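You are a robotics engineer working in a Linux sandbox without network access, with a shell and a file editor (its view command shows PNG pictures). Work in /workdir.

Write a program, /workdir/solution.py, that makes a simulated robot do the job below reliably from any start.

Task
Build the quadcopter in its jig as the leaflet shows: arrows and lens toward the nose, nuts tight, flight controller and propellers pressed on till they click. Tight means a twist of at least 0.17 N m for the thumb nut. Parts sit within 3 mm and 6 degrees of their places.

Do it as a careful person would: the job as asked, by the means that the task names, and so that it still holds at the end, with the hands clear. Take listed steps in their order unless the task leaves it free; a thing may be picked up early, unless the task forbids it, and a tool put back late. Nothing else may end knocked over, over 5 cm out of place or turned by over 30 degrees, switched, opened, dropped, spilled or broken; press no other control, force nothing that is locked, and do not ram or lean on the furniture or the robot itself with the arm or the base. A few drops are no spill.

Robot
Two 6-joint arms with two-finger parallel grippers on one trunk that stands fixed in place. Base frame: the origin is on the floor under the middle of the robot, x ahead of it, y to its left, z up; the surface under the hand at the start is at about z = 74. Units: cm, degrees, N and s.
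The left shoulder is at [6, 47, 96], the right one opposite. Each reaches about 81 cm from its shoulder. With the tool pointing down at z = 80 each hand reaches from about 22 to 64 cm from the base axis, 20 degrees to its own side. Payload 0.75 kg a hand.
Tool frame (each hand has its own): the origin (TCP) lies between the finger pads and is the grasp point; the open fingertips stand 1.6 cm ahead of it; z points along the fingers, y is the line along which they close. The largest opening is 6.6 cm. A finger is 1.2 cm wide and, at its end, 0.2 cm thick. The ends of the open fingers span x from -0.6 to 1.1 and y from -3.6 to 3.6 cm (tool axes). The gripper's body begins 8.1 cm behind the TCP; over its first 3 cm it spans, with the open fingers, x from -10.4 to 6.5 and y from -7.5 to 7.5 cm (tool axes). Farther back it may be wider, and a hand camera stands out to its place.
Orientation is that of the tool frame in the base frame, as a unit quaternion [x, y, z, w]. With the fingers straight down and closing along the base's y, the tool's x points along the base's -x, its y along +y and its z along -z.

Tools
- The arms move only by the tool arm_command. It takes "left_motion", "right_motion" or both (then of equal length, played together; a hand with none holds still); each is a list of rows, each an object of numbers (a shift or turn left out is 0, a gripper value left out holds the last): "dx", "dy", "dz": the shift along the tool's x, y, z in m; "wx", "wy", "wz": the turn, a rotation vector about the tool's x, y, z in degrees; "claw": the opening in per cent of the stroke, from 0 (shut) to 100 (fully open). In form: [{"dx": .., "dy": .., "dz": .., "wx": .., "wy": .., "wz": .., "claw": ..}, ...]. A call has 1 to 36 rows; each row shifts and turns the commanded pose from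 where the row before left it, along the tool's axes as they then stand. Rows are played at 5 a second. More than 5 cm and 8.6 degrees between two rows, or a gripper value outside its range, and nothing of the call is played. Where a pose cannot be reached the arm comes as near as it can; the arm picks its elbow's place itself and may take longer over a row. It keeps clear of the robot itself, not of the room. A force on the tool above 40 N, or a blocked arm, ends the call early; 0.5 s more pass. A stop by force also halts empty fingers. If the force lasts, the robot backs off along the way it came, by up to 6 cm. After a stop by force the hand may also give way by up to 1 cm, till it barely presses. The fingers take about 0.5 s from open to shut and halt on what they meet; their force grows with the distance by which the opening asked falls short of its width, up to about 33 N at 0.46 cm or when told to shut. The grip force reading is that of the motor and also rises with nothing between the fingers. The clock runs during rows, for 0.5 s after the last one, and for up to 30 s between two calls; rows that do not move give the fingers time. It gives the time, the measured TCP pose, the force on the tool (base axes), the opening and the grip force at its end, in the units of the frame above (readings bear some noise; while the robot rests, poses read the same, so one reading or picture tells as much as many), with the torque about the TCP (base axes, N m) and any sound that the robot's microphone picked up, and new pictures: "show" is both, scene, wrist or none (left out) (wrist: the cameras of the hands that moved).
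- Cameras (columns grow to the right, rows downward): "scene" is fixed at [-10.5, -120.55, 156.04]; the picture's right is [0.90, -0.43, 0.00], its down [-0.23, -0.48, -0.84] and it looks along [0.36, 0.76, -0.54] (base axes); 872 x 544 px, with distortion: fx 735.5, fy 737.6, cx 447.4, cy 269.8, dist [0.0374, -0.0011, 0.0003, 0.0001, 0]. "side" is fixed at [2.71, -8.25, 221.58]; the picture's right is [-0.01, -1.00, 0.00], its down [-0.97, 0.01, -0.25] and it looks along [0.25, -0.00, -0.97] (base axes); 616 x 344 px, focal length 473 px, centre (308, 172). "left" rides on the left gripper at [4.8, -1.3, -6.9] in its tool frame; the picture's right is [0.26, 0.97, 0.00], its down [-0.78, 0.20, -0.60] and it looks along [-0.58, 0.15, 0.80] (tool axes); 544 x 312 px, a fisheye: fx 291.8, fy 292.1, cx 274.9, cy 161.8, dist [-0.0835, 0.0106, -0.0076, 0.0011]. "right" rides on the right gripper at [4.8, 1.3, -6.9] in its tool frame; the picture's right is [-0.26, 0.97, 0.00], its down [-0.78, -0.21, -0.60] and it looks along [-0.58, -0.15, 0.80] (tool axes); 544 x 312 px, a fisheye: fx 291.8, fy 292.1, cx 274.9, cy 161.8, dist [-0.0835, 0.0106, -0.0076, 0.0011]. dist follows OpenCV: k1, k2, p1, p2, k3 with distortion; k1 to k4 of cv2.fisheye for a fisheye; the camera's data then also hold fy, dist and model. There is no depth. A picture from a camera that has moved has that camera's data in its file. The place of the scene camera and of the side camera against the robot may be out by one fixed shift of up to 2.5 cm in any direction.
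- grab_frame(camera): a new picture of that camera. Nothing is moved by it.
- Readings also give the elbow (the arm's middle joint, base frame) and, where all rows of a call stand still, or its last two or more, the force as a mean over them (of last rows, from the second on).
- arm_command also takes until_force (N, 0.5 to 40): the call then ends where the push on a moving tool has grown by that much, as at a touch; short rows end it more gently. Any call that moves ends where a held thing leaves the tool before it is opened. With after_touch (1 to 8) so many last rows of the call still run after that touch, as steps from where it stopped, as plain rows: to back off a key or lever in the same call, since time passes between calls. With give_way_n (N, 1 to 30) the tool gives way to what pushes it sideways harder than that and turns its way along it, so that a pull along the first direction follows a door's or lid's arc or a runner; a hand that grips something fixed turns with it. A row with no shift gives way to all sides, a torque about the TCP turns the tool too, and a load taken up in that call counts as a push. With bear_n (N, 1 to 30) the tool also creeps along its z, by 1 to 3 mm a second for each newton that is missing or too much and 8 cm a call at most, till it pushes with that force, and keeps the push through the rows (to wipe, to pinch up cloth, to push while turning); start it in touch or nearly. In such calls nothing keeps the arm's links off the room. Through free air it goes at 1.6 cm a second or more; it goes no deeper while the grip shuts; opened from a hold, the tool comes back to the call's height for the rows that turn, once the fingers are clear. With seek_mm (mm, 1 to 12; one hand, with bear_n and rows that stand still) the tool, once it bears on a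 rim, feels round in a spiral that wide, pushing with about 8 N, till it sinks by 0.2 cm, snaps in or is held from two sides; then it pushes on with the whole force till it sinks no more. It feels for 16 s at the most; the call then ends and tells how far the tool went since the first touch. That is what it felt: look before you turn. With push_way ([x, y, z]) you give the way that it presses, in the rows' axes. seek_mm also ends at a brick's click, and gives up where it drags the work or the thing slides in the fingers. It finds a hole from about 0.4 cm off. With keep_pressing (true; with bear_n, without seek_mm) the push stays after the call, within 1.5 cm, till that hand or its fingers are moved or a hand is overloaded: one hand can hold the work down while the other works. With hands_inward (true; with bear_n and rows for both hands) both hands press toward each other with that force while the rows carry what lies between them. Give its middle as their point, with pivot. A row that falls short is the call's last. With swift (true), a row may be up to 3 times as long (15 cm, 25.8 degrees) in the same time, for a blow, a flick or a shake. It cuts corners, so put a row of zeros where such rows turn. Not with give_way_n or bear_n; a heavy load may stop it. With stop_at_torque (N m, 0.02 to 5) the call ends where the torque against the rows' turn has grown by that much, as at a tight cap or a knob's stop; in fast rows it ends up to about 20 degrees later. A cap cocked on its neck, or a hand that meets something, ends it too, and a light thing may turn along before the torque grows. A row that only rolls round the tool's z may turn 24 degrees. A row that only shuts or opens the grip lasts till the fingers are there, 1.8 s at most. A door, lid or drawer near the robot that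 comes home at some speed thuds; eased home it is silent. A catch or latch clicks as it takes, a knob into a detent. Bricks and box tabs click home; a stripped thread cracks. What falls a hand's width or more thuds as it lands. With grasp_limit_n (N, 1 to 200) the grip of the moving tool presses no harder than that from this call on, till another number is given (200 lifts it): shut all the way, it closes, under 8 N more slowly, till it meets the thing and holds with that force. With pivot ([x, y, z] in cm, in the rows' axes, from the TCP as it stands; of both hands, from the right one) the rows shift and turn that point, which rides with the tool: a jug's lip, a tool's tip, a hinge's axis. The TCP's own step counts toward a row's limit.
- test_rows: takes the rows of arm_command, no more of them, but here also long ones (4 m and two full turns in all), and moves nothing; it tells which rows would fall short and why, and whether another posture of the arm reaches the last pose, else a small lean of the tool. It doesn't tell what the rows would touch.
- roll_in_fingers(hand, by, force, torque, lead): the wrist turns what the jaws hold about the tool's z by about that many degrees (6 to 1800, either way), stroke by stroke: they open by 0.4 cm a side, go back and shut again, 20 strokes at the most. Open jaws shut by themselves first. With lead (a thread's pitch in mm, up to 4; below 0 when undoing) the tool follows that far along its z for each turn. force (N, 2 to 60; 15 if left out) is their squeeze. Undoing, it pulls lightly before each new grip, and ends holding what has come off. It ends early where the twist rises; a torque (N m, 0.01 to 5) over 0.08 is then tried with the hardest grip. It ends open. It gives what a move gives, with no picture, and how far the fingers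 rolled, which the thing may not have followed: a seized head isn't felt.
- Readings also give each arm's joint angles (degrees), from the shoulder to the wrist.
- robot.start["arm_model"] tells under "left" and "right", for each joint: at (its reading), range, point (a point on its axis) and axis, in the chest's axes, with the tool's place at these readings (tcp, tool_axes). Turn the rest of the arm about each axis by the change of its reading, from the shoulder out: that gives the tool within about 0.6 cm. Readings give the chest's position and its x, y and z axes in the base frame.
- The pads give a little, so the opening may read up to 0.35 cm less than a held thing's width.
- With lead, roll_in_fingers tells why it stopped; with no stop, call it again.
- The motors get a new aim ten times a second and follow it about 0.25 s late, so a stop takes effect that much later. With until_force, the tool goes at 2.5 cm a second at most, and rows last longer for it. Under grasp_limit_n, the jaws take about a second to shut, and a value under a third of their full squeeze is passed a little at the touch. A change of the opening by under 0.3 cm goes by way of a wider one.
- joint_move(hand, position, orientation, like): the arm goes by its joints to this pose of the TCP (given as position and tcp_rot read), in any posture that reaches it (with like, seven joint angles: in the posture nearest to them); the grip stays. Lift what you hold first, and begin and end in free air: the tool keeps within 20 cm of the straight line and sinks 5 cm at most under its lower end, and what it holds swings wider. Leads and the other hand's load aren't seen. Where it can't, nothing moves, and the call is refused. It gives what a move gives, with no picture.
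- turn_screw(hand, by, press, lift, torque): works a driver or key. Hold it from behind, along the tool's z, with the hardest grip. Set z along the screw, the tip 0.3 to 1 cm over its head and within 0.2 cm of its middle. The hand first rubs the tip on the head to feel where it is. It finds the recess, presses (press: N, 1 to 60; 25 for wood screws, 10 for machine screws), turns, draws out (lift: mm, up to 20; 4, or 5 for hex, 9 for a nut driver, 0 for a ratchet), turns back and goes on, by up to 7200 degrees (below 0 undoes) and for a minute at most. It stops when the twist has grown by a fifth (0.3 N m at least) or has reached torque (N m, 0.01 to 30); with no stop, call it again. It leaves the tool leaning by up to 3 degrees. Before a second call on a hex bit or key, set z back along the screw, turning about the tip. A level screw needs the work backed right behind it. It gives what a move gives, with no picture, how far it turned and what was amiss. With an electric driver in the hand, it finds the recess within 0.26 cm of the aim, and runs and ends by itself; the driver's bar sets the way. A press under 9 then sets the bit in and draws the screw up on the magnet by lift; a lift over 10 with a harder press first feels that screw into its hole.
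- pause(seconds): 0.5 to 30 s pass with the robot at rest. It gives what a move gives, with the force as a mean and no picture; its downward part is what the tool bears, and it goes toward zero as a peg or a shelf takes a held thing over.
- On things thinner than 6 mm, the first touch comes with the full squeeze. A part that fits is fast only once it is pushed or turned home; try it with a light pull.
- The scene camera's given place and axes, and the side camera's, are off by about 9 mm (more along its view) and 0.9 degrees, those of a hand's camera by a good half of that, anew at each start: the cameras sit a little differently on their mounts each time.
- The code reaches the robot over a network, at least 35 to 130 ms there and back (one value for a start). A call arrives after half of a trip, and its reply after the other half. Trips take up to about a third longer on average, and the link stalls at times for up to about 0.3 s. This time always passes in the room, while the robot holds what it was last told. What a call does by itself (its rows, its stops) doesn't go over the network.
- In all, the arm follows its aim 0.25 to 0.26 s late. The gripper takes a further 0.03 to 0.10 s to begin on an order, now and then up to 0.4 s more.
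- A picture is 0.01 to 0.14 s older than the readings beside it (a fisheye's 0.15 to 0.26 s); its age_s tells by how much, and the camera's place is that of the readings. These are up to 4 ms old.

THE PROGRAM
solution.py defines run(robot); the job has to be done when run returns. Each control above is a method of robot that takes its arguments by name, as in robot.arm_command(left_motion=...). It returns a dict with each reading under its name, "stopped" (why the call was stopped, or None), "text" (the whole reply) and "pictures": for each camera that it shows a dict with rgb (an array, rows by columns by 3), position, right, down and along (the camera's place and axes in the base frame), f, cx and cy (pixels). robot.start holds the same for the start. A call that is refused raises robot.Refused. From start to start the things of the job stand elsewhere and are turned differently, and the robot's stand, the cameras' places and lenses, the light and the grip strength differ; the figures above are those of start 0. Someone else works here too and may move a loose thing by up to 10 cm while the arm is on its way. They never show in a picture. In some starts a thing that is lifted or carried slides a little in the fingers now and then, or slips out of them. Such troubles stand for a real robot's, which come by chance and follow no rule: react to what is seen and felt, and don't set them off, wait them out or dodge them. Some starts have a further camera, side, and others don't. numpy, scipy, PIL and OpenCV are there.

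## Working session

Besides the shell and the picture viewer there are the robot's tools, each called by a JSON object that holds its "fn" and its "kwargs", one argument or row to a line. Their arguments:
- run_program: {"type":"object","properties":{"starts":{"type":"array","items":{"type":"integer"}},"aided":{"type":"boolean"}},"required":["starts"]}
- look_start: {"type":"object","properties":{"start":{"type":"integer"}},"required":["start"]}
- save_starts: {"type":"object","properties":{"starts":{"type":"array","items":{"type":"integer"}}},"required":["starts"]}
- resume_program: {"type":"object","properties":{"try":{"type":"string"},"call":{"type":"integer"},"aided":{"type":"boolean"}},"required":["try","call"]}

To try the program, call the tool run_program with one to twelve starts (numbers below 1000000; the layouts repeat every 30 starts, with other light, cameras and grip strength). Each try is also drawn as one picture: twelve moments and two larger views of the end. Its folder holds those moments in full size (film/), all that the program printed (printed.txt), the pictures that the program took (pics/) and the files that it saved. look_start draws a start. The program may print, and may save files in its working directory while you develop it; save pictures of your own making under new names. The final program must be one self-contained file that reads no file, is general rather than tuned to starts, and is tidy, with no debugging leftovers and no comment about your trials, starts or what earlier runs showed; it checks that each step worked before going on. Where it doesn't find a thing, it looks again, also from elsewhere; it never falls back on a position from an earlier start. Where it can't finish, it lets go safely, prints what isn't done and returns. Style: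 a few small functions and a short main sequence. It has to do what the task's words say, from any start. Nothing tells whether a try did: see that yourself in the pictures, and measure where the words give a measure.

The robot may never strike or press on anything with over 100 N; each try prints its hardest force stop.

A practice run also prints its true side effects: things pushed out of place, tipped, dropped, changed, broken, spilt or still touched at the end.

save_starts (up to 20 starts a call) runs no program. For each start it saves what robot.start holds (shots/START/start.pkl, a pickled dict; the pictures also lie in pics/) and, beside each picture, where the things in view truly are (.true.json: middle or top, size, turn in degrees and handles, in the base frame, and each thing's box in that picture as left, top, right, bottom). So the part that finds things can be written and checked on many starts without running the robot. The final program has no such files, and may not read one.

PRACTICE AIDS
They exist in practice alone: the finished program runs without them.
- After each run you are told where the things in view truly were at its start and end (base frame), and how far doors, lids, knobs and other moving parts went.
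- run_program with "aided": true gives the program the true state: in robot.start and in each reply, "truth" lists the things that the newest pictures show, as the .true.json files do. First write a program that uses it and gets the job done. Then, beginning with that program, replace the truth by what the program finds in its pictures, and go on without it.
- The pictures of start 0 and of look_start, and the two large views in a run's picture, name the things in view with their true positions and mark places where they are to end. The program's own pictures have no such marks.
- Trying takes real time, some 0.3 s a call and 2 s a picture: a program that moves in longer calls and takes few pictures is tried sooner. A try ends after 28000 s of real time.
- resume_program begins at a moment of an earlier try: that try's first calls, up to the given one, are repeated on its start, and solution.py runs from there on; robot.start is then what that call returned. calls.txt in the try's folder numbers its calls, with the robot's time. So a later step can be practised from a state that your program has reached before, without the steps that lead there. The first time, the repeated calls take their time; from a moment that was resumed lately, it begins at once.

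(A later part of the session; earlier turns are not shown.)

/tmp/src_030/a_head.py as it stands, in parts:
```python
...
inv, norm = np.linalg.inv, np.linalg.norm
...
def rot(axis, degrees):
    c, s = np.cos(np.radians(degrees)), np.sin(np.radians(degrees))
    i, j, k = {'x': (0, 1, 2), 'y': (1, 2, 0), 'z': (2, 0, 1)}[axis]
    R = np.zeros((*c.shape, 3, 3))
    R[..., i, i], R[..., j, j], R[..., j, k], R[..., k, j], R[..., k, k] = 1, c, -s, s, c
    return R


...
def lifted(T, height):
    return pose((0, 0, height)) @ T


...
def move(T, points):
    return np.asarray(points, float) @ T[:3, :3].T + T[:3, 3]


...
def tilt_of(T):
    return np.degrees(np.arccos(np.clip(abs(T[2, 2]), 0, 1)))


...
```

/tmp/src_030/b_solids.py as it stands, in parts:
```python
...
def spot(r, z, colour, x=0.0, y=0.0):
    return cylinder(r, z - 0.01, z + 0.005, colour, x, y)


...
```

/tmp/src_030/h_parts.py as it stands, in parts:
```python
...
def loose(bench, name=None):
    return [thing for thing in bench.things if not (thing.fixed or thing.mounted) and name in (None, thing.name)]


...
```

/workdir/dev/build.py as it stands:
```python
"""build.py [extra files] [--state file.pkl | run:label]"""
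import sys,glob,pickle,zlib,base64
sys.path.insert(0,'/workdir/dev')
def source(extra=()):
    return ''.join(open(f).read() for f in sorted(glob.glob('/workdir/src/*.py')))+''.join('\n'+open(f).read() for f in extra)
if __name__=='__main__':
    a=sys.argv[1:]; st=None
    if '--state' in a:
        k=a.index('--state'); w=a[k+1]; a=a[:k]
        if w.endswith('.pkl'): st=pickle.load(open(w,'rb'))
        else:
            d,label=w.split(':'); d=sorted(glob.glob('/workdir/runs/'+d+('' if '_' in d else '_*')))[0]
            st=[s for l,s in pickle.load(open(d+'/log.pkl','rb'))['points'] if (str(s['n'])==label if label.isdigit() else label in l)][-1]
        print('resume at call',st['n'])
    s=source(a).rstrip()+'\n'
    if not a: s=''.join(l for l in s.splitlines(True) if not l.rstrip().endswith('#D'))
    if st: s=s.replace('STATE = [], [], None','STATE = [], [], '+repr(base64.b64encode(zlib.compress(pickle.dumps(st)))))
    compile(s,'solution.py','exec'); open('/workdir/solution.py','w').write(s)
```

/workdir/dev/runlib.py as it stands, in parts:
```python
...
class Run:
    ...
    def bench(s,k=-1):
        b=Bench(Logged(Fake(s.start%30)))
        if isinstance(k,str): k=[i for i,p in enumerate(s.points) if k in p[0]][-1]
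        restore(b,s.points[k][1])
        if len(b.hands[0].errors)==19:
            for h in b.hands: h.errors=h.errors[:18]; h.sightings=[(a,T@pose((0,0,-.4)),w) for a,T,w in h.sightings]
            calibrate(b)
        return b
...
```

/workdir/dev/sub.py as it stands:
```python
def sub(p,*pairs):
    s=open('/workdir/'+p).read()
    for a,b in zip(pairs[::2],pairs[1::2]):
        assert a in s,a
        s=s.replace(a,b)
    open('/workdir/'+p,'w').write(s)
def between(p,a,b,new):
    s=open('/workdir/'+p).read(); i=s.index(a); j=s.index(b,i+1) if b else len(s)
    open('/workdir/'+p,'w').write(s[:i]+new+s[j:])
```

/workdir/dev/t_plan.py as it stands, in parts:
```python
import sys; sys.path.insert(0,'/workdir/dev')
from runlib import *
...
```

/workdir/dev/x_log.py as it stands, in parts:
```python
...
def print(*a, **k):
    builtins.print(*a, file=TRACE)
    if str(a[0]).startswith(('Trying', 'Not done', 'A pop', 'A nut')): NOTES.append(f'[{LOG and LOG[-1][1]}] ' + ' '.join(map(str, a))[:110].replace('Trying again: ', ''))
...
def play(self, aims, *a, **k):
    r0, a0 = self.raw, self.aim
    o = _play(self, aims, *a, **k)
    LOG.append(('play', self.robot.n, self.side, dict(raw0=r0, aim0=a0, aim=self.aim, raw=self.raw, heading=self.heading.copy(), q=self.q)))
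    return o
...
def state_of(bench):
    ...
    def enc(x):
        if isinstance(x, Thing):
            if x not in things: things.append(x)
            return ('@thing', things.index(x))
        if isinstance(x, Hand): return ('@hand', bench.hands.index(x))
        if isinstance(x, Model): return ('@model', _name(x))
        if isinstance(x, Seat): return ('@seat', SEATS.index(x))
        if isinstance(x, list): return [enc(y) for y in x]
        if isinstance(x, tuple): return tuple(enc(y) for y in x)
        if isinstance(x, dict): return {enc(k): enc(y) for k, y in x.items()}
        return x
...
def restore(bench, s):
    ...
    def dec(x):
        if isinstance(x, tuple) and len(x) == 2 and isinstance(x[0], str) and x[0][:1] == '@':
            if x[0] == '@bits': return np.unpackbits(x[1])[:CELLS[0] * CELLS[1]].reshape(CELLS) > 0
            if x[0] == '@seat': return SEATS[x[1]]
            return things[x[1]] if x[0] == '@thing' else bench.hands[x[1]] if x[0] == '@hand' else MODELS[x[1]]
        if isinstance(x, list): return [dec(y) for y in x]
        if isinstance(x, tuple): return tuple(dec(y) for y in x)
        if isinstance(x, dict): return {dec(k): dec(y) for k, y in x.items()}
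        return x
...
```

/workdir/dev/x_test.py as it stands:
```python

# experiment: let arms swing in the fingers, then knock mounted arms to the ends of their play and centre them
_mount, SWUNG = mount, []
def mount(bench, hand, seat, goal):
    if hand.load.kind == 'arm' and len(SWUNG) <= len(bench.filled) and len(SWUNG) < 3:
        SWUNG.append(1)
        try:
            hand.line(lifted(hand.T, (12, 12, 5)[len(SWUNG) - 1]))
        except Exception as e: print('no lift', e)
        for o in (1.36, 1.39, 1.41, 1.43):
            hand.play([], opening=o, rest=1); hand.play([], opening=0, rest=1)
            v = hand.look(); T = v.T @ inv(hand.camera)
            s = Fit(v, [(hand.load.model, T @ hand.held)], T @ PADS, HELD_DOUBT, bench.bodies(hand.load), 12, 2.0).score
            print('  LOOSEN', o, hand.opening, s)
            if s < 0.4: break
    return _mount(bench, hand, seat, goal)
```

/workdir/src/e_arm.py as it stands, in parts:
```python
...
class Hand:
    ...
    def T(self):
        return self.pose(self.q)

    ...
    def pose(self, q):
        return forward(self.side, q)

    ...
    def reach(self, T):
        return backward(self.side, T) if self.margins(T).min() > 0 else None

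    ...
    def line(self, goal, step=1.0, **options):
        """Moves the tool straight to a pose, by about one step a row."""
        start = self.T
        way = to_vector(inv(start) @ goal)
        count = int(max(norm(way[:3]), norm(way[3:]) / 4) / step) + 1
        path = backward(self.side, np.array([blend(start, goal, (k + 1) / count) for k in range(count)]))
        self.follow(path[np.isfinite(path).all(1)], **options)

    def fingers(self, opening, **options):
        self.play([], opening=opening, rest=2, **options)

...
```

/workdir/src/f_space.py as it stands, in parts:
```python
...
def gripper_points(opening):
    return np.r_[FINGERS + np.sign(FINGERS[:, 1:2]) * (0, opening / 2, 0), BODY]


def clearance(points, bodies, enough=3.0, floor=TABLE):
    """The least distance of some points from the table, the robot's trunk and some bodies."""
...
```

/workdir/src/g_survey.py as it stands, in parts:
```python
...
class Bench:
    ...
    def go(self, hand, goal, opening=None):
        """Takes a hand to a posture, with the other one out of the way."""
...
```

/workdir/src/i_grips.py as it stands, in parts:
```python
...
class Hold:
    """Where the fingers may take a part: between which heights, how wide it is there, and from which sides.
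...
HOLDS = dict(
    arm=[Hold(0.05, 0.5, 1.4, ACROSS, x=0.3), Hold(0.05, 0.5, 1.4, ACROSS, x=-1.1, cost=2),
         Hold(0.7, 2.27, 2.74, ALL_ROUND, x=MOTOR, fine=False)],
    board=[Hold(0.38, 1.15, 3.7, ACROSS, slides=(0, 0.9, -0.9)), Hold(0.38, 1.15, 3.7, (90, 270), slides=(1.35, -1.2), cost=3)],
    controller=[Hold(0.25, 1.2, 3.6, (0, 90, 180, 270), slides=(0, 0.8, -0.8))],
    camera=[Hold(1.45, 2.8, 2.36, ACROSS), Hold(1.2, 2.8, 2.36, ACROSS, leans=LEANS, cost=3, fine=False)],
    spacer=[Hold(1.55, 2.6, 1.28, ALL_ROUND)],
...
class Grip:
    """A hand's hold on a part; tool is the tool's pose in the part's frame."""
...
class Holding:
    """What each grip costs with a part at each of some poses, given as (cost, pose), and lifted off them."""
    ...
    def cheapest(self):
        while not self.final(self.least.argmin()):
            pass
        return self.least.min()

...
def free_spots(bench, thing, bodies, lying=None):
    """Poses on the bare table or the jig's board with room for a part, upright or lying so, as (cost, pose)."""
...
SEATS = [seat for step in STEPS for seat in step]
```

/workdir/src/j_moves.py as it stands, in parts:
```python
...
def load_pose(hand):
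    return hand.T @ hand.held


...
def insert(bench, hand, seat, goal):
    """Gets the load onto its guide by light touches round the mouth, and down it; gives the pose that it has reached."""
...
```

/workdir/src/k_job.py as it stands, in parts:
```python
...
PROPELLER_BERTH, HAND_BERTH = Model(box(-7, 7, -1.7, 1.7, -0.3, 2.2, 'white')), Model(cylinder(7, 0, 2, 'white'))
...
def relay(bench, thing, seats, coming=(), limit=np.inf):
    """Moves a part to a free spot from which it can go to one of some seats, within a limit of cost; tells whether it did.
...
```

```bash
cd /workdir; python3 - <<'E'
import sys; sys.path.insert(0,'/workdir/dev')
from sub import *
sub('src/i_grips.py',"slides=(0, 0.8, -0.8))],\n    camera","slides=(0, 0.8, -0.8)),\n                Hold(0.25, 1.2, 5.0, (45, 135, 225, 315), cost=12, fine=False)],\n    camera")
E
cat >> dev/x_test.py <<'E'

_mount2, DROPPED = mount, set()
def mount(bench, hand, seat, goal):
    thing = hand.load
    if thing.kind in ('camera', 'spacer', 'nut') and thing.kind not in DROPPED:
        DROPPED.add(thing.kind)
        bodies = bench.bodies(thing)
        spots = Holding([hand.grip], [(c + 3 * (T[2, 3] > 74.5) + abs(T[0, 3] - 45) / 5, T) for c, T in free_spots(bench, thing, [*bodies, *((HAND_BERTH, pose(o.T[:3, 3])) for o in loose(bench) if o is not thing)])] or free_spots(bench, thing, bodies), 8, bodies)
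        spots.cheapest(); spot = spots.poses[spots.costs.argmin()]
        tool = lifted(spot, 3.5) @ inv(hand.held)
        qs = [hand.reach(tool @ pose(R=rot(a, d))) for a, d in (('y', 50), ('y', -50), ('x', 45), ('x', -45), ('y', 35), ('y', -35), ('y', 0))]
        qs = [q for q in qs if q is not None and clearance(move(hand.pose(q), gripper_points(3)), bodies) > 1]
        bench.go(hand, qs[0]); print('  DROP', thing.name, spot[:2, 3], round(tilt_of(load_pose(hand))))
        hand.play([], opening=hand.opening + 1, rest=2); hand.line(lifted(hand.T, 4)); hand.fingers(0)
    return _mount2(bench, hand, seat, goal)

_advance, DIAG = advance, []
def advance(bench, seats):
    if seats[0].name == 'flight controller' and not DIAG and loose(bench, seats[0].name):
        DIAG.append(1); HOLDS['controller'][1].cost = -12
        try:
            if relay(bench, loose(bench, seats[0].name)[0], seats): return
        finally: HOLDS['controller'][1].cost = 12
    return _advance(bench, seats)
E
python3 dev/build.py dev/x_log.py dev/x_job.py; python3 dev/t_plan.py 58 63 | cut -c1-250;  python3 dev/build.py dev/x_log.py dev/x_test.py dev/x_job.py
```

```text
58 [46.1  7.2] R:powboa(4,0) R:flicon(21,39) R:camcam(1,0) R:whipro(2,0) 22
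63 [46.1  2. ] R:flicon(23,43) R:silarm(3,0) R:orapro(16,34) 19
```

{"fn": "run_program", "kwargs": {
  "starts": [123,128]
}}

```text
start 123: the program ran to its end; ended at 273 s after 164 calls; force stops 0; side effects: none; picture: runs/031_start123/film.png
truly, at the start (base frame, cm): orange motor arm middle [43.5, 44.3, 75.8], turned -164.0 degrees; silver motor arm middle [31.9, 10.3, 76.2], turned 110.0 degrees; orange motor arm middle [27.2, 29.5, 75.8], turned -93.0 degrees; silver motor arm middle [48.5, 28.4, 76.3], turned 90.0 degrees; power board middle [24.9, -8.8, 74.8], turned 120.0 degrees; nose camera middle [45.3, -27.9, 75.4], turned -104.0 degrees; red spacer middle [55.5, -42.5, 75.3], turned 74.0 degrees; red spacer middle [26.9, -23.3, 75.3], turned 98.0 degrees; red spacer middle [28.6, -0.3, 75.3], turned -35.0 degrees; red spacer middle [48.2, -18.0, 75.8], turned -6.0 degrees; top plate middle [34.6, -27.8, 74.7], turned 55.0 degrees; orange propeller middle [57.7, 25.8, 74.9], turned 15.0 degrees; white propeller middle [48.8, -45.0, 74.9], turned 11.0 degrees; orange propeller middle [60.8, -30.2, 74.9], turned -48.0 degrees; white propeller middle [44.0, 16.5, 74.9], turned -112.0 degrees; flight controller middle [49.8, -12.4, 74.6], turned 128.0 degrees
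truly, at the end (base frame, cm): orange motor arm middle [43.5, 44.3, 75.8], turned -164.0 degrees; silver motor arm middle [31.9, 10.3, 76.2], turned 110.0 degrees; orange motor arm middle [27.2, 29.5, 75.8], turned -93.0 degrees; silver motor arm middle [53.7, 32.8, 75.1], turned 92.0 degrees; power board middle [24.9, -8.8, 74.8], turned 120.0 degrees; nose camera middle [45.3, -27.9, 75.4], turned -104.0 degrees; red spacer middle [55.5, -42.5, 75.3], turned 74.0 degrees; red spacer middle [26.9, -23.3, 75.3], turned 98.0 degrees; red spacer middle [28.6, -0.3, 75.3], turned -35.0 degrees; red spacer middle [48.2, -18.0, 75.8], turned -6.0 degrees; top plate middle [34.6, -27.8, 74.7], turned 55.0 degrees; orange propeller middle [57.7, 25.8, 74.9], turned 15.0 degrees; white propeller middle [48.8, -45.0, 74.9], turned 11.0 degrees; orange propeller middle [60.8, -30.2, 74.9], turned -48.0 degrees; white propeller middle [34.1, 20.0, 74.9], turned -90.0 degrees; flight controller middle [49.8, -12.4, 74.6], turned 128.0 degrees
Traceback (most recent call last):
  File "solution.py", line 2221, in run
    build(bench)
    ~~~~~^^^^^^^
  File "solution.py", line 2053, in build
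    checkpoint(bench, f'ready {len(bench.filled)}')  #D
    ~~~~~~~~~~^^^^^^^^^^^^^^^^^^^^^^^^^^^^^^^^^^^^^
  File "solution.py", line 2163, in checkpoint
    s = state_of(bench); POINTS.append((label, s)); print(f"[{s['n']}] t={bench.hands[0].robot.t:.0f} {label}")
  File "solution.py", line 2146, in state_of
    return pickle.loads(pickle.dumps(s))
                        ~~~~~~~~~~~~^^^
_pickle.PicklingError: Can't pickle <class '<run_path>.Grip'>: import of module '<run_path>' failed
 | filled 0 cpu 48 rss 353

start 128: the program ran to its end; ended at 282 s after 164 calls; force stops 0; side effects: none; picture: runs/031_start128/film.png
truly, at the start (base frame, cm): orange motor arm middle [43.0, 47.0, 75.8], turned -64.0 degrees; silver motor arm middle [33.0, 46.2, 75.8], turned -111.0 degrees; orange motor arm middle [56.6, 47.8, 75.8], turned -71.0 degrees; silver motor arm middle [26.8, 28.1, 75.8], turned -88.0 degrees; power board middle [35.5, -10.4, 74.8], turned 54.0 degrees; nose camera middle [40.2, -29.4, 75.4], turned 49.0 degrees; red spacer middle [32.2, -23.1, 75.3], turned 32.0 degrees; red spacer middle [32.7, -19.1, 75.3], turned -37.0 degrees; red spacer middle [64.8, -17.3, 75.3], turned -54.0 degrees; red spacer middle [64.1, -7.4, 75.3], turned -166.0 degrees; top plate middle [37.2, -41.4, 74.7], turned 178.0 degrees; orange propeller middle [50.4, 22.1, 74.9], turned 66.0 degrees; white propeller middle [53.7, -22.2, 74.9], turned 16.0 degrees; orange propeller middle [71.6, -25.7, 74.9], turned 12.0 degrees; white propeller middle [54.7, 34.6, 74.9], turned 83.0 degrees; flight controller middle [26.8, 13.4, 74.6], turned -106.0 degrees
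truly, at the end (base frame, cm): orange motor arm middle [43.0, 47.0, 75.8], turned -64.0 degrees; silver motor arm middle [33.0, 46.2, 75.8], turned -111.0 degrees; orange motor arm middle [56.6, 47.8, 75.8], turned -71.0 degrees; silver motor arm middle [26.8, 28.1, 75.8], turned -88.0 degrees; power board middle [35.5, -10.4, 74.8], turned 54.0 degrees; nose camera middle [40.2, -29.4, 75.4], turned 49.0 degrees; red spacer middle [32.2, -23.1, 75.3], turned 32.0 degrees; red spacer middle [32.7, -19.1, 75.3], turned -37.0 degrees; red spacer middle [64.8, -17.3, 75.3], turned -54.0 degrees; red spacer middle [64.1, -7.4, 75.3], turned -166.0 degrees; top plate middle [37.2, -41.4, 74.7], turned 178.0 degrees; orange propeller middle [28.3, -3.9, 74.9], turned 0.0 degrees; white propeller middle [53.7, -22.2, 74.9], turned 16.0 degrees; orange propeller middle [71.6, -25.7, 74.9], turned 12.0 degrees; white propeller middle [54.7, 34.6, 74.9], turned 83.0 degrees; flight controller middle [26.8, 13.4, 74.6], turned -106.0 degrees
Traceback (most recent call last):
  File "solution.py", line 2221, in run
    build(bench)
    ~~~~~^^^^^^^
  File "solution.py", line 2053, in build
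    checkpoint(bench, f'ready {len(bench.filled)}')  #D
    ~~~~~~~~~~^^^^^^^^^^^^^^^^^^^^^^^^^^^^^^^^^^^^^
  File "solution.py", line 2163, in checkpoint
    s = state_of(bench); POINTS.append((label, s)); print(f"[{s['n']}] t={bench.hands[0].robot.t:.0f} {label}")
  File "solution.py", line 2146, in state_of
    return pickle.loads(pickle.dumps(s))
                        ~~~~~~~~~~~~^^^
_pickle.PicklingError: Can't pickle <class '<run_path>.Grip'>: import of module '<run_path>' failed
 | filled 0 cpu 50 rss 350
```

```bash
cd /workdir; python3 - <<'E'
import sys; sys.path.insert(0,'/workdir/dev')
from sub import *
sub('dev/x_log.py',"        if isinstance(x, Seat): return","        if isinstance(x, Grip): return ('@grip', (bench.hands.index(x.hand), x.tool, x.width))\n        if isinstance(x, Seat): return",
"            if x[0] == '@seat': return SEATS[x[1]]\n","            if x[0] == '@seat': return SEATS[x[1]]\n            if x[0] == '@grip': return Grip(bench.hands[x[1][0]], *x[1][1:])\n")
E
cat runs/031_start123/trace.txt | cut -c1-600 | head -20
```

```text
   found [('leaflet', 0.74, [73.4, 8.6, 87.2], 0), ('rack', 0.54, [49.4, -25.4, 74.2], 0), ('rail', 0.36, [39.3, 24.9, 74.6], 0)] missing []
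   found [('top plate', 0.66, [34.8, -27.8, 74.7], 1), ('flight controller', 0.61, [49.9, -12.3, 74.6], 0), ('white propeller', 0.6, [43.9, 16.7, 75.0], 0), ('white propeller', 0.58, [48.8, -44.8, 74.9], 1), ('orange propeller', 0.57, [60.8, -30.2, 74.8], 1), ('orange propeller', 0.53, [57.5, 26.0, 75.1], 1), ('power board', 0.49, [25.0, -8.8, 74.6], 1), ('silver arm', 0.49, [31.9, 10.3, 76.1], 3), ('camera', 0.48, [45.4, -27.8, 75.4], 1), ('nut', 0.44, [35.2, -39.3, 74.7], 1), ('nut', 0.43, [43.5, -41.9, 74.7], 0), ('silver arm', 0.4, [48.5, 28.6, 76.6], 2), ('spacer', 0.39, [27.0, -23.4, 75.
[141] t=221 ready 0
  relay white propeller [43.9 16.7] 3.2 left 0 [ 34.  20.  74.   0.   0. 180.]
    see white propeller 0.92 [-0.11  0.01  0.01 -0.51  0.04 -0.03]
    see white propeller 0.86 [ 0.01 -0.03 -0.06 -0.21  0.09  0.02]
    miss [0.5 0.7 0.2]
    see white propeller 0.85 [-0.01 -0.01  0.   -0.09 -0.03 -0.01]
    opening 1.5 held [-0.01  0.09  0.02  0.12 -0.01 -0.1 ]
    load [0.55, 0.67] 0 [ 0.01  0.01 -0.04  0.03 -0.36  0.2 ]
    load [0.7, 0.76] 0 [ 0. -0.  0. -0.  0.  0.]
    lower 0.20 [0.7 0.6 0.2] [0.8, 0.2, 2.1]
    lower -0.15 [0.6 0.6 1.7] [-2.3, 3.6, 6.9]
    lower -0.40 [0.7 0.5 4.2] [-3.7, 3.5, 10.5]
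    see white propeller 0.88 [ 0.   -0.01  0.01 -0.29  0.54  0.09]
```

View /workdir/runs/031_start123/film.png

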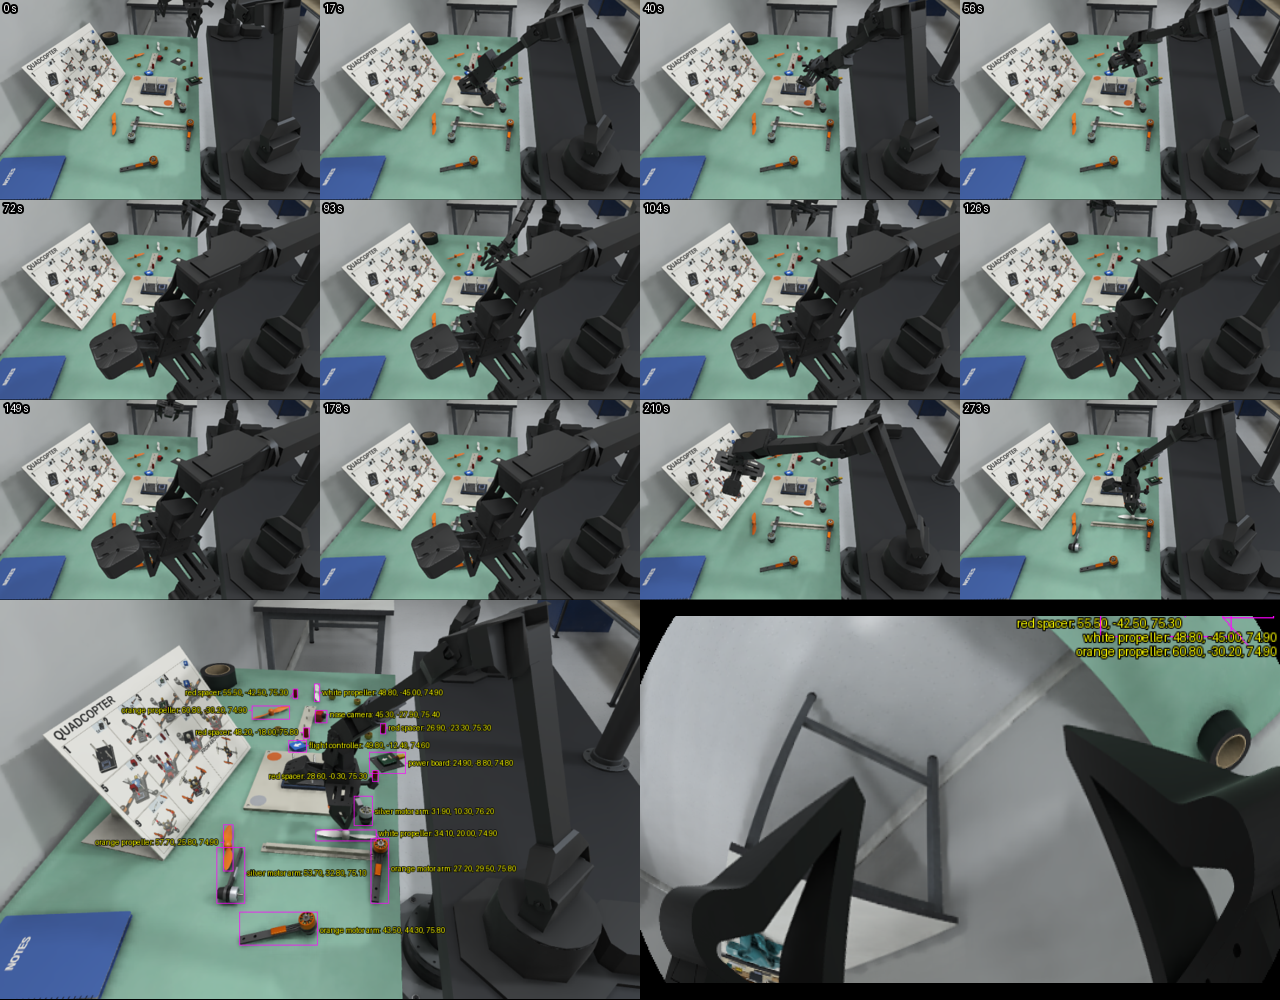

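```bash
cd /workdir; ls runs | tail -5; ls runs/031_start123 | head; wc -l runs/031_start123/calls.txt; cat runs/031_start123/printed.txt | tail -40; wc -l src/*.py
```

```text
030_start91
030_start93
030_start99
031_start123
031_start128
calls.txt
film
film.png
log.pkl
pics
printed.txt
solution.py
trace.txt
164 runs/031_start123/calls.txt
Traceback (most recent call last):
  File "solution.py", line 2221, in run
    build(bench)
    ~~~~~^^^^^^^
  File "solution.py", line 2053, in build
    checkpoint(bench, f'ready {len(bench.filled)}')  #D
    ~~~~~~~~~~^^^^^^^^^^^^^^^^^^^^^^^^^^^^^^^^^^^^^
  File "solution.py", line 2163, in checkpoint
    s = state_of(bench); POINTS.append((label, s)); print(f"[{s['n']}] t={bench.hands[0].robot.t:.0f} {label}")
  File "solution.py", line 2146, in state_of
    return pickle.loads(pickle.dumps(s))
                        ~~~~~~~~~~~~^^^
_pickle.PicklingError: Can't pickle <class '<run_path>.Grip'>: import of module '<run_path>' failed
 | filled 0 cpu 48 rss 353
    91 src/a_head.py
   138 src/b_solids.py
   244 src/c_vision.py
   145 src/d_map.py
   238 src/e_arm.py
    76 src/f_space.py
   162 src/g_survey.py
   125 src/h_parts.py
   187 src/i_grips.py
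   412 src/j_moves.py
   267 src/k_job.py
  2085 total
```

```bash
cd /workdir; cat dev/x_test.py; cat dev/x_log.py; cat dev/x_job.py
```

```text
# experiment: let arms swing in the fingers, then knock mounted arms to the ends of their play and centre them
_mount, SWUNG = mount, []
def mount(bench, hand, seat, goal):
    if hand.load.kind == 'arm' and len(SWUNG) <= len(bench.filled) and len(SWUNG) < 3:
        SWUNG.append(1)
        try:
            hand.line(lifted(hand.T, (12, 12, 5)[len(SWUNG) - 1]))
        except Exception as e: print('no lift', e)
        for o in (1.36, 1.39, 1.41, 1.43):
            hand.play([], opening=o, rest=1); hand.play([], opening=0, rest=1)
            v = hand.look(); T = v.T @ inv(hand.camera)
            s = Fit(v, [(hand.load.model, T @ hand.held)], T @ PADS, HELD_DOUBT, bench.bodies(hand.load), 12, 2.0).score
            print('  LOOSEN', o, hand.opening, s)
            if s < 0.4: break
    return _mount(bench, hand, seat, goal)

_mount2, DROPPED = mount, set()
def mount(bench, hand, seat, goal):
    thing = hand.load
    if thing.kind in ('camera', 'spacer', 'nut') and thing.kind not in DROPPED:
        DROPPED.add(thing.kind)
        bodies = bench.bodies(thing)
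        spots = Holding([hand.grip], [(c + 3 * (T[2, 3] > 74.5) + abs(T[0, 3] - 45) / 5, T) for c, T in free_spots(bench, thing, [*bodies, *((HAND_BERTH, pose(o.T[:3, 3])) for o in loose(bench) if o is not thing)])] or free_spots(bench, thing, bodies), 8, bodies)
        spots.cheapest(); spot = spots.poses[spots.costs.argmin()]
        tool = lifted(spot, 3.5) @ inv(hand.held)
        qs = [hand.reach(tool @ pose(R=rot(a, d))) for a, d in (('y', 50), ('y', -50), ('x', 45), ('x', -45), ('y', 35), ('y', -35), ('y', 0))]
        qs = [q for q in qs if q is not None and clearance(move(hand.pose(q), gripper_points(3)), bodies) > 1]
        bench.go(hand, qs[0]); print('  DROP', thing.name, spot[:2, 3], round(tilt_of(load_pose(hand))))
        hand.play([], opening=hand.opening + 1, rest=2); hand.line(lifted(hand.T, 4)); hand.fingers(0)
    return _mount2(bench, hand, seat, goal)

_advance, DIAG = advance, []
def advance(bench, seats):
    if seats[0].name == 'flight controller' and not DIAG and loose(bench, seats[0].name):
        DIAG.append(1); HOLDS['controller'][1].cost = -12
        try:
            if relay(bench, loose(bench, seats[0].name)[0], seats): return
        finally: HOLDS['controller'][1].cost = 12
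    return _advance(bench, seats)

import pickle, time, base64, zlib, traceback
np.set_printoptions(suppress=True, linewidth=200, precision=3)
LOG, POINTS, STATE = [], [], None
import builtins, resource
NOTES, TRACE = [], open('trace.txt', 'w', buffering=1)
def print(*a, **k):
    builtins.print(*a, file=TRACE)
    if str(a[0]).startswith(('Trying', 'Not done', 'A pop', 'A nut')): NOTES.append(f'[{LOG and LOG[-1][1]}] ' + ' '.join(map(str, a))[:110].replace('Trying again: ', ''))
def summary(robot, bench):
    builtins.print('; '.join(NOTES[:18]), f'| filled {len(bench.filled)} cpu {time.process_time():.0f} rss {resource.getrusage(0).ru_maxrss // 1000}')
class Logged:
    def __init__(s, robot):
        s.r = robot; s.start = robot.start; s.Refused = robot.Refused; s.n = 0; s.t = robot.start['t']
    def __getattr__(s, name):
        def call(**k):
            o = getattr(s.r, name)(**k); s.n += 1; s.t = o.get('t', s.t)
            LOG.append(('call', s.n, name, {a: len(b) * [0] if 'motion' in a else b for a, b in k.items()}, {a: b for a, b in o.items() if a not in ('pictures', 'text')}))
            if o.get('stopped') and 'touch' not in o['stopped']: print('  STOPPED', s.n, name, o['stopped'][:150])
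            return o
        return call
_look = Hand.look
def look(self, *a, **k):
    v = _look(self, *a, **k); v.n = self.robot.n; v.side = self.side
    LOG.append(('view', self.robot.n, self.side, dict(T=v.T, raw=v.raw, opening=self.opening, camera=self.camera, gain=v.gain, pic={a: b for a, b in self.reply['pictures'][self.side].items() if a != 'rgb'})))
    return v
Hand.look = look
_play = Hand.play
def play(self, aims, *a, **k):
    r0, a0 = self.raw, self.aim
    o = _play(self, aims, *a, **k)
    LOG.append(('play', self.robot.n, self.side, dict(raw0=r0, aim0=a0, aim=self.aim, raw=self.raw, heading=self.heading.copy(), q=self.q)))
    return o
Hand.play = play
_fit = Fit.__init__
def _name(m): return next((k for k, v in MODELS.items() if v is m), None)
def fit_init(self, view, *a, **k):
    _fit(self, view, *a, **k)
    if hasattr(view, 'n') and hasattr(self, 'last'):
        LOG.append(('fit', view.n, view.side, dict(names=[_name(m) for m, T in self.bodies], T=self.T, score=self.score, count=self.count, pixels=self.last.pixels.astype(np.float16), good=self.agreement > .4, body=self.T @ self.bodies[0][1])))
Fit.__init__ = fit_init
def state_of(bench):
    things = list(bench.things)
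    if bench.jig and bench.jig not in things: things.append(bench.jig)
    def enc(x):
        if isinstance(x, Thing):
            if x not in things: things.append(x)
            return ('@thing', things.index(x))
        if isinstance(x, Hand): return ('@hand', bench.hands.index(x))
        if isinstance(x, Model): return ('@model', _name(x))
        if isinstance(x, Grip): return ('@grip', (bench.hands.index(x.hand), x.tool, x.width))
        if isinstance(x, Seat): return ('@seat', SEATS.index(x))
        if isinstance(x, list): return [enc(y) for y in x]
        if isinstance(x, tuple): return tuple(enc(y) for y in x)
        if isinstance(x, dict): return {enc(k): enc(y) for k, y in x.items()}
        return x
    d = lambda o, skip: {k: enc(v) for k, v in vars(o).items() if k not in skip}
    s = dict(bench=d(bench, ('hands', 'robot', 'views', 'troubles')), hands=[d(h, ('robot', 'reply')) for h in bench.hands])
    s['bench']['bare'] = ('@bits', np.packbits(bench.bare))
    s['things'] = [d(t, ()) for t in things]; s['n'] = getattr(bench.hands[0].robot, 'n', 0)
    return pickle.loads(pickle.dumps(s))
def restore(bench, s):
    things = [Thing(t['name'], t['T']) for t in s['things']]
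    def dec(x):
        if isinstance(x, tuple) and len(x) == 2 and isinstance(x[0], str) and x[0][:1] == '@':
            if x[0] == '@bits': return np.unpackbits(x[1])[:CELLS[0] * CELLS[1]].reshape(CELLS) > 0
            if x[0] == '@seat': return SEATS[x[1]]
            if x[0] == '@grip': return Grip(bench.hands[x[1][0]], *x[1][1:])
            return things[x[1]] if x[0] == '@thing' else bench.hands[x[1]] if x[0] == '@hand' else MODELS[x[1]]
        if isinstance(x, list): return [dec(y) for y in x]
        if isinstance(x, tuple): return tuple(dec(y) for y in x)
        if isinstance(x, dict): return {dec(k): dec(y) for k, y in x.items()}
        return x
    if isinstance(s['bench']['filled'], list): s['bench']['filled'] = {('@seat', k): ('@thing', min((j for j, t in enumerate(s['things']) if t['mounted'] and t['name'] == SEATS[k].name), key=lambda j: norm((s['things'][j]['T'] - s['things'][s['bench']['jig'][1]]['T'] @ SEATS[k].T)[:3, 3]))) for k in s['bench']['filled']}; [h.pop('sounds', 0) for h in s['hands']]
    for o, d in [(bench, s['bench']), *zip(bench.hands, s['hands']), *zip(things, s['things'])]:
        for k, v in d.items(): setattr(o, k, dec(v))
    bench.hands[0].robot.n = s['n']
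def checkpoint(bench, label):
    s = state_of(bench); POINTS.append((label, s)); print(f"[{s['n']}] t={bench.hands[0].robot.t:.0f} {label}")
    if 'MISHAP' in label: save()
def save(**more):
    pickle.dump(dict(log=LOG, points=POINTS, **more), open('log.pkl', 'wb'))
def begin(robot):
    robot = Logged(robot)
    if STATE:
        pic = dict(rgb=np.zeros((9, 9, 3), np.uint8), f=1, fy=1, cx=1, cy=1, dist=[0] * 4, right=(1, 0, 0), down=(0, 1, 0), along=(0, 0, 1), position=(0, 0, 0))
        robot.start = dict(robot.start, pictures=dict(left=pic, right=pic))
    bench = Bench(robot)
    if STATE: restore(bench, pickle.loads(zlib.decompress(base64.b64decode(STATE))))
    return robot, bench

def run(robot):
    robot, bench = begin(robot)
    try:
        build(bench)
        withdraw(bench)
        print('Not done:', len([seat.name for seat in SEATS if seat not in bench.filled or seat in doubted_seats(bench)]))
    except Exception:
        traceback.print_exc(file=__import__('sys').stdout)
    finally:
        save()
        summary(robot, bench)
```

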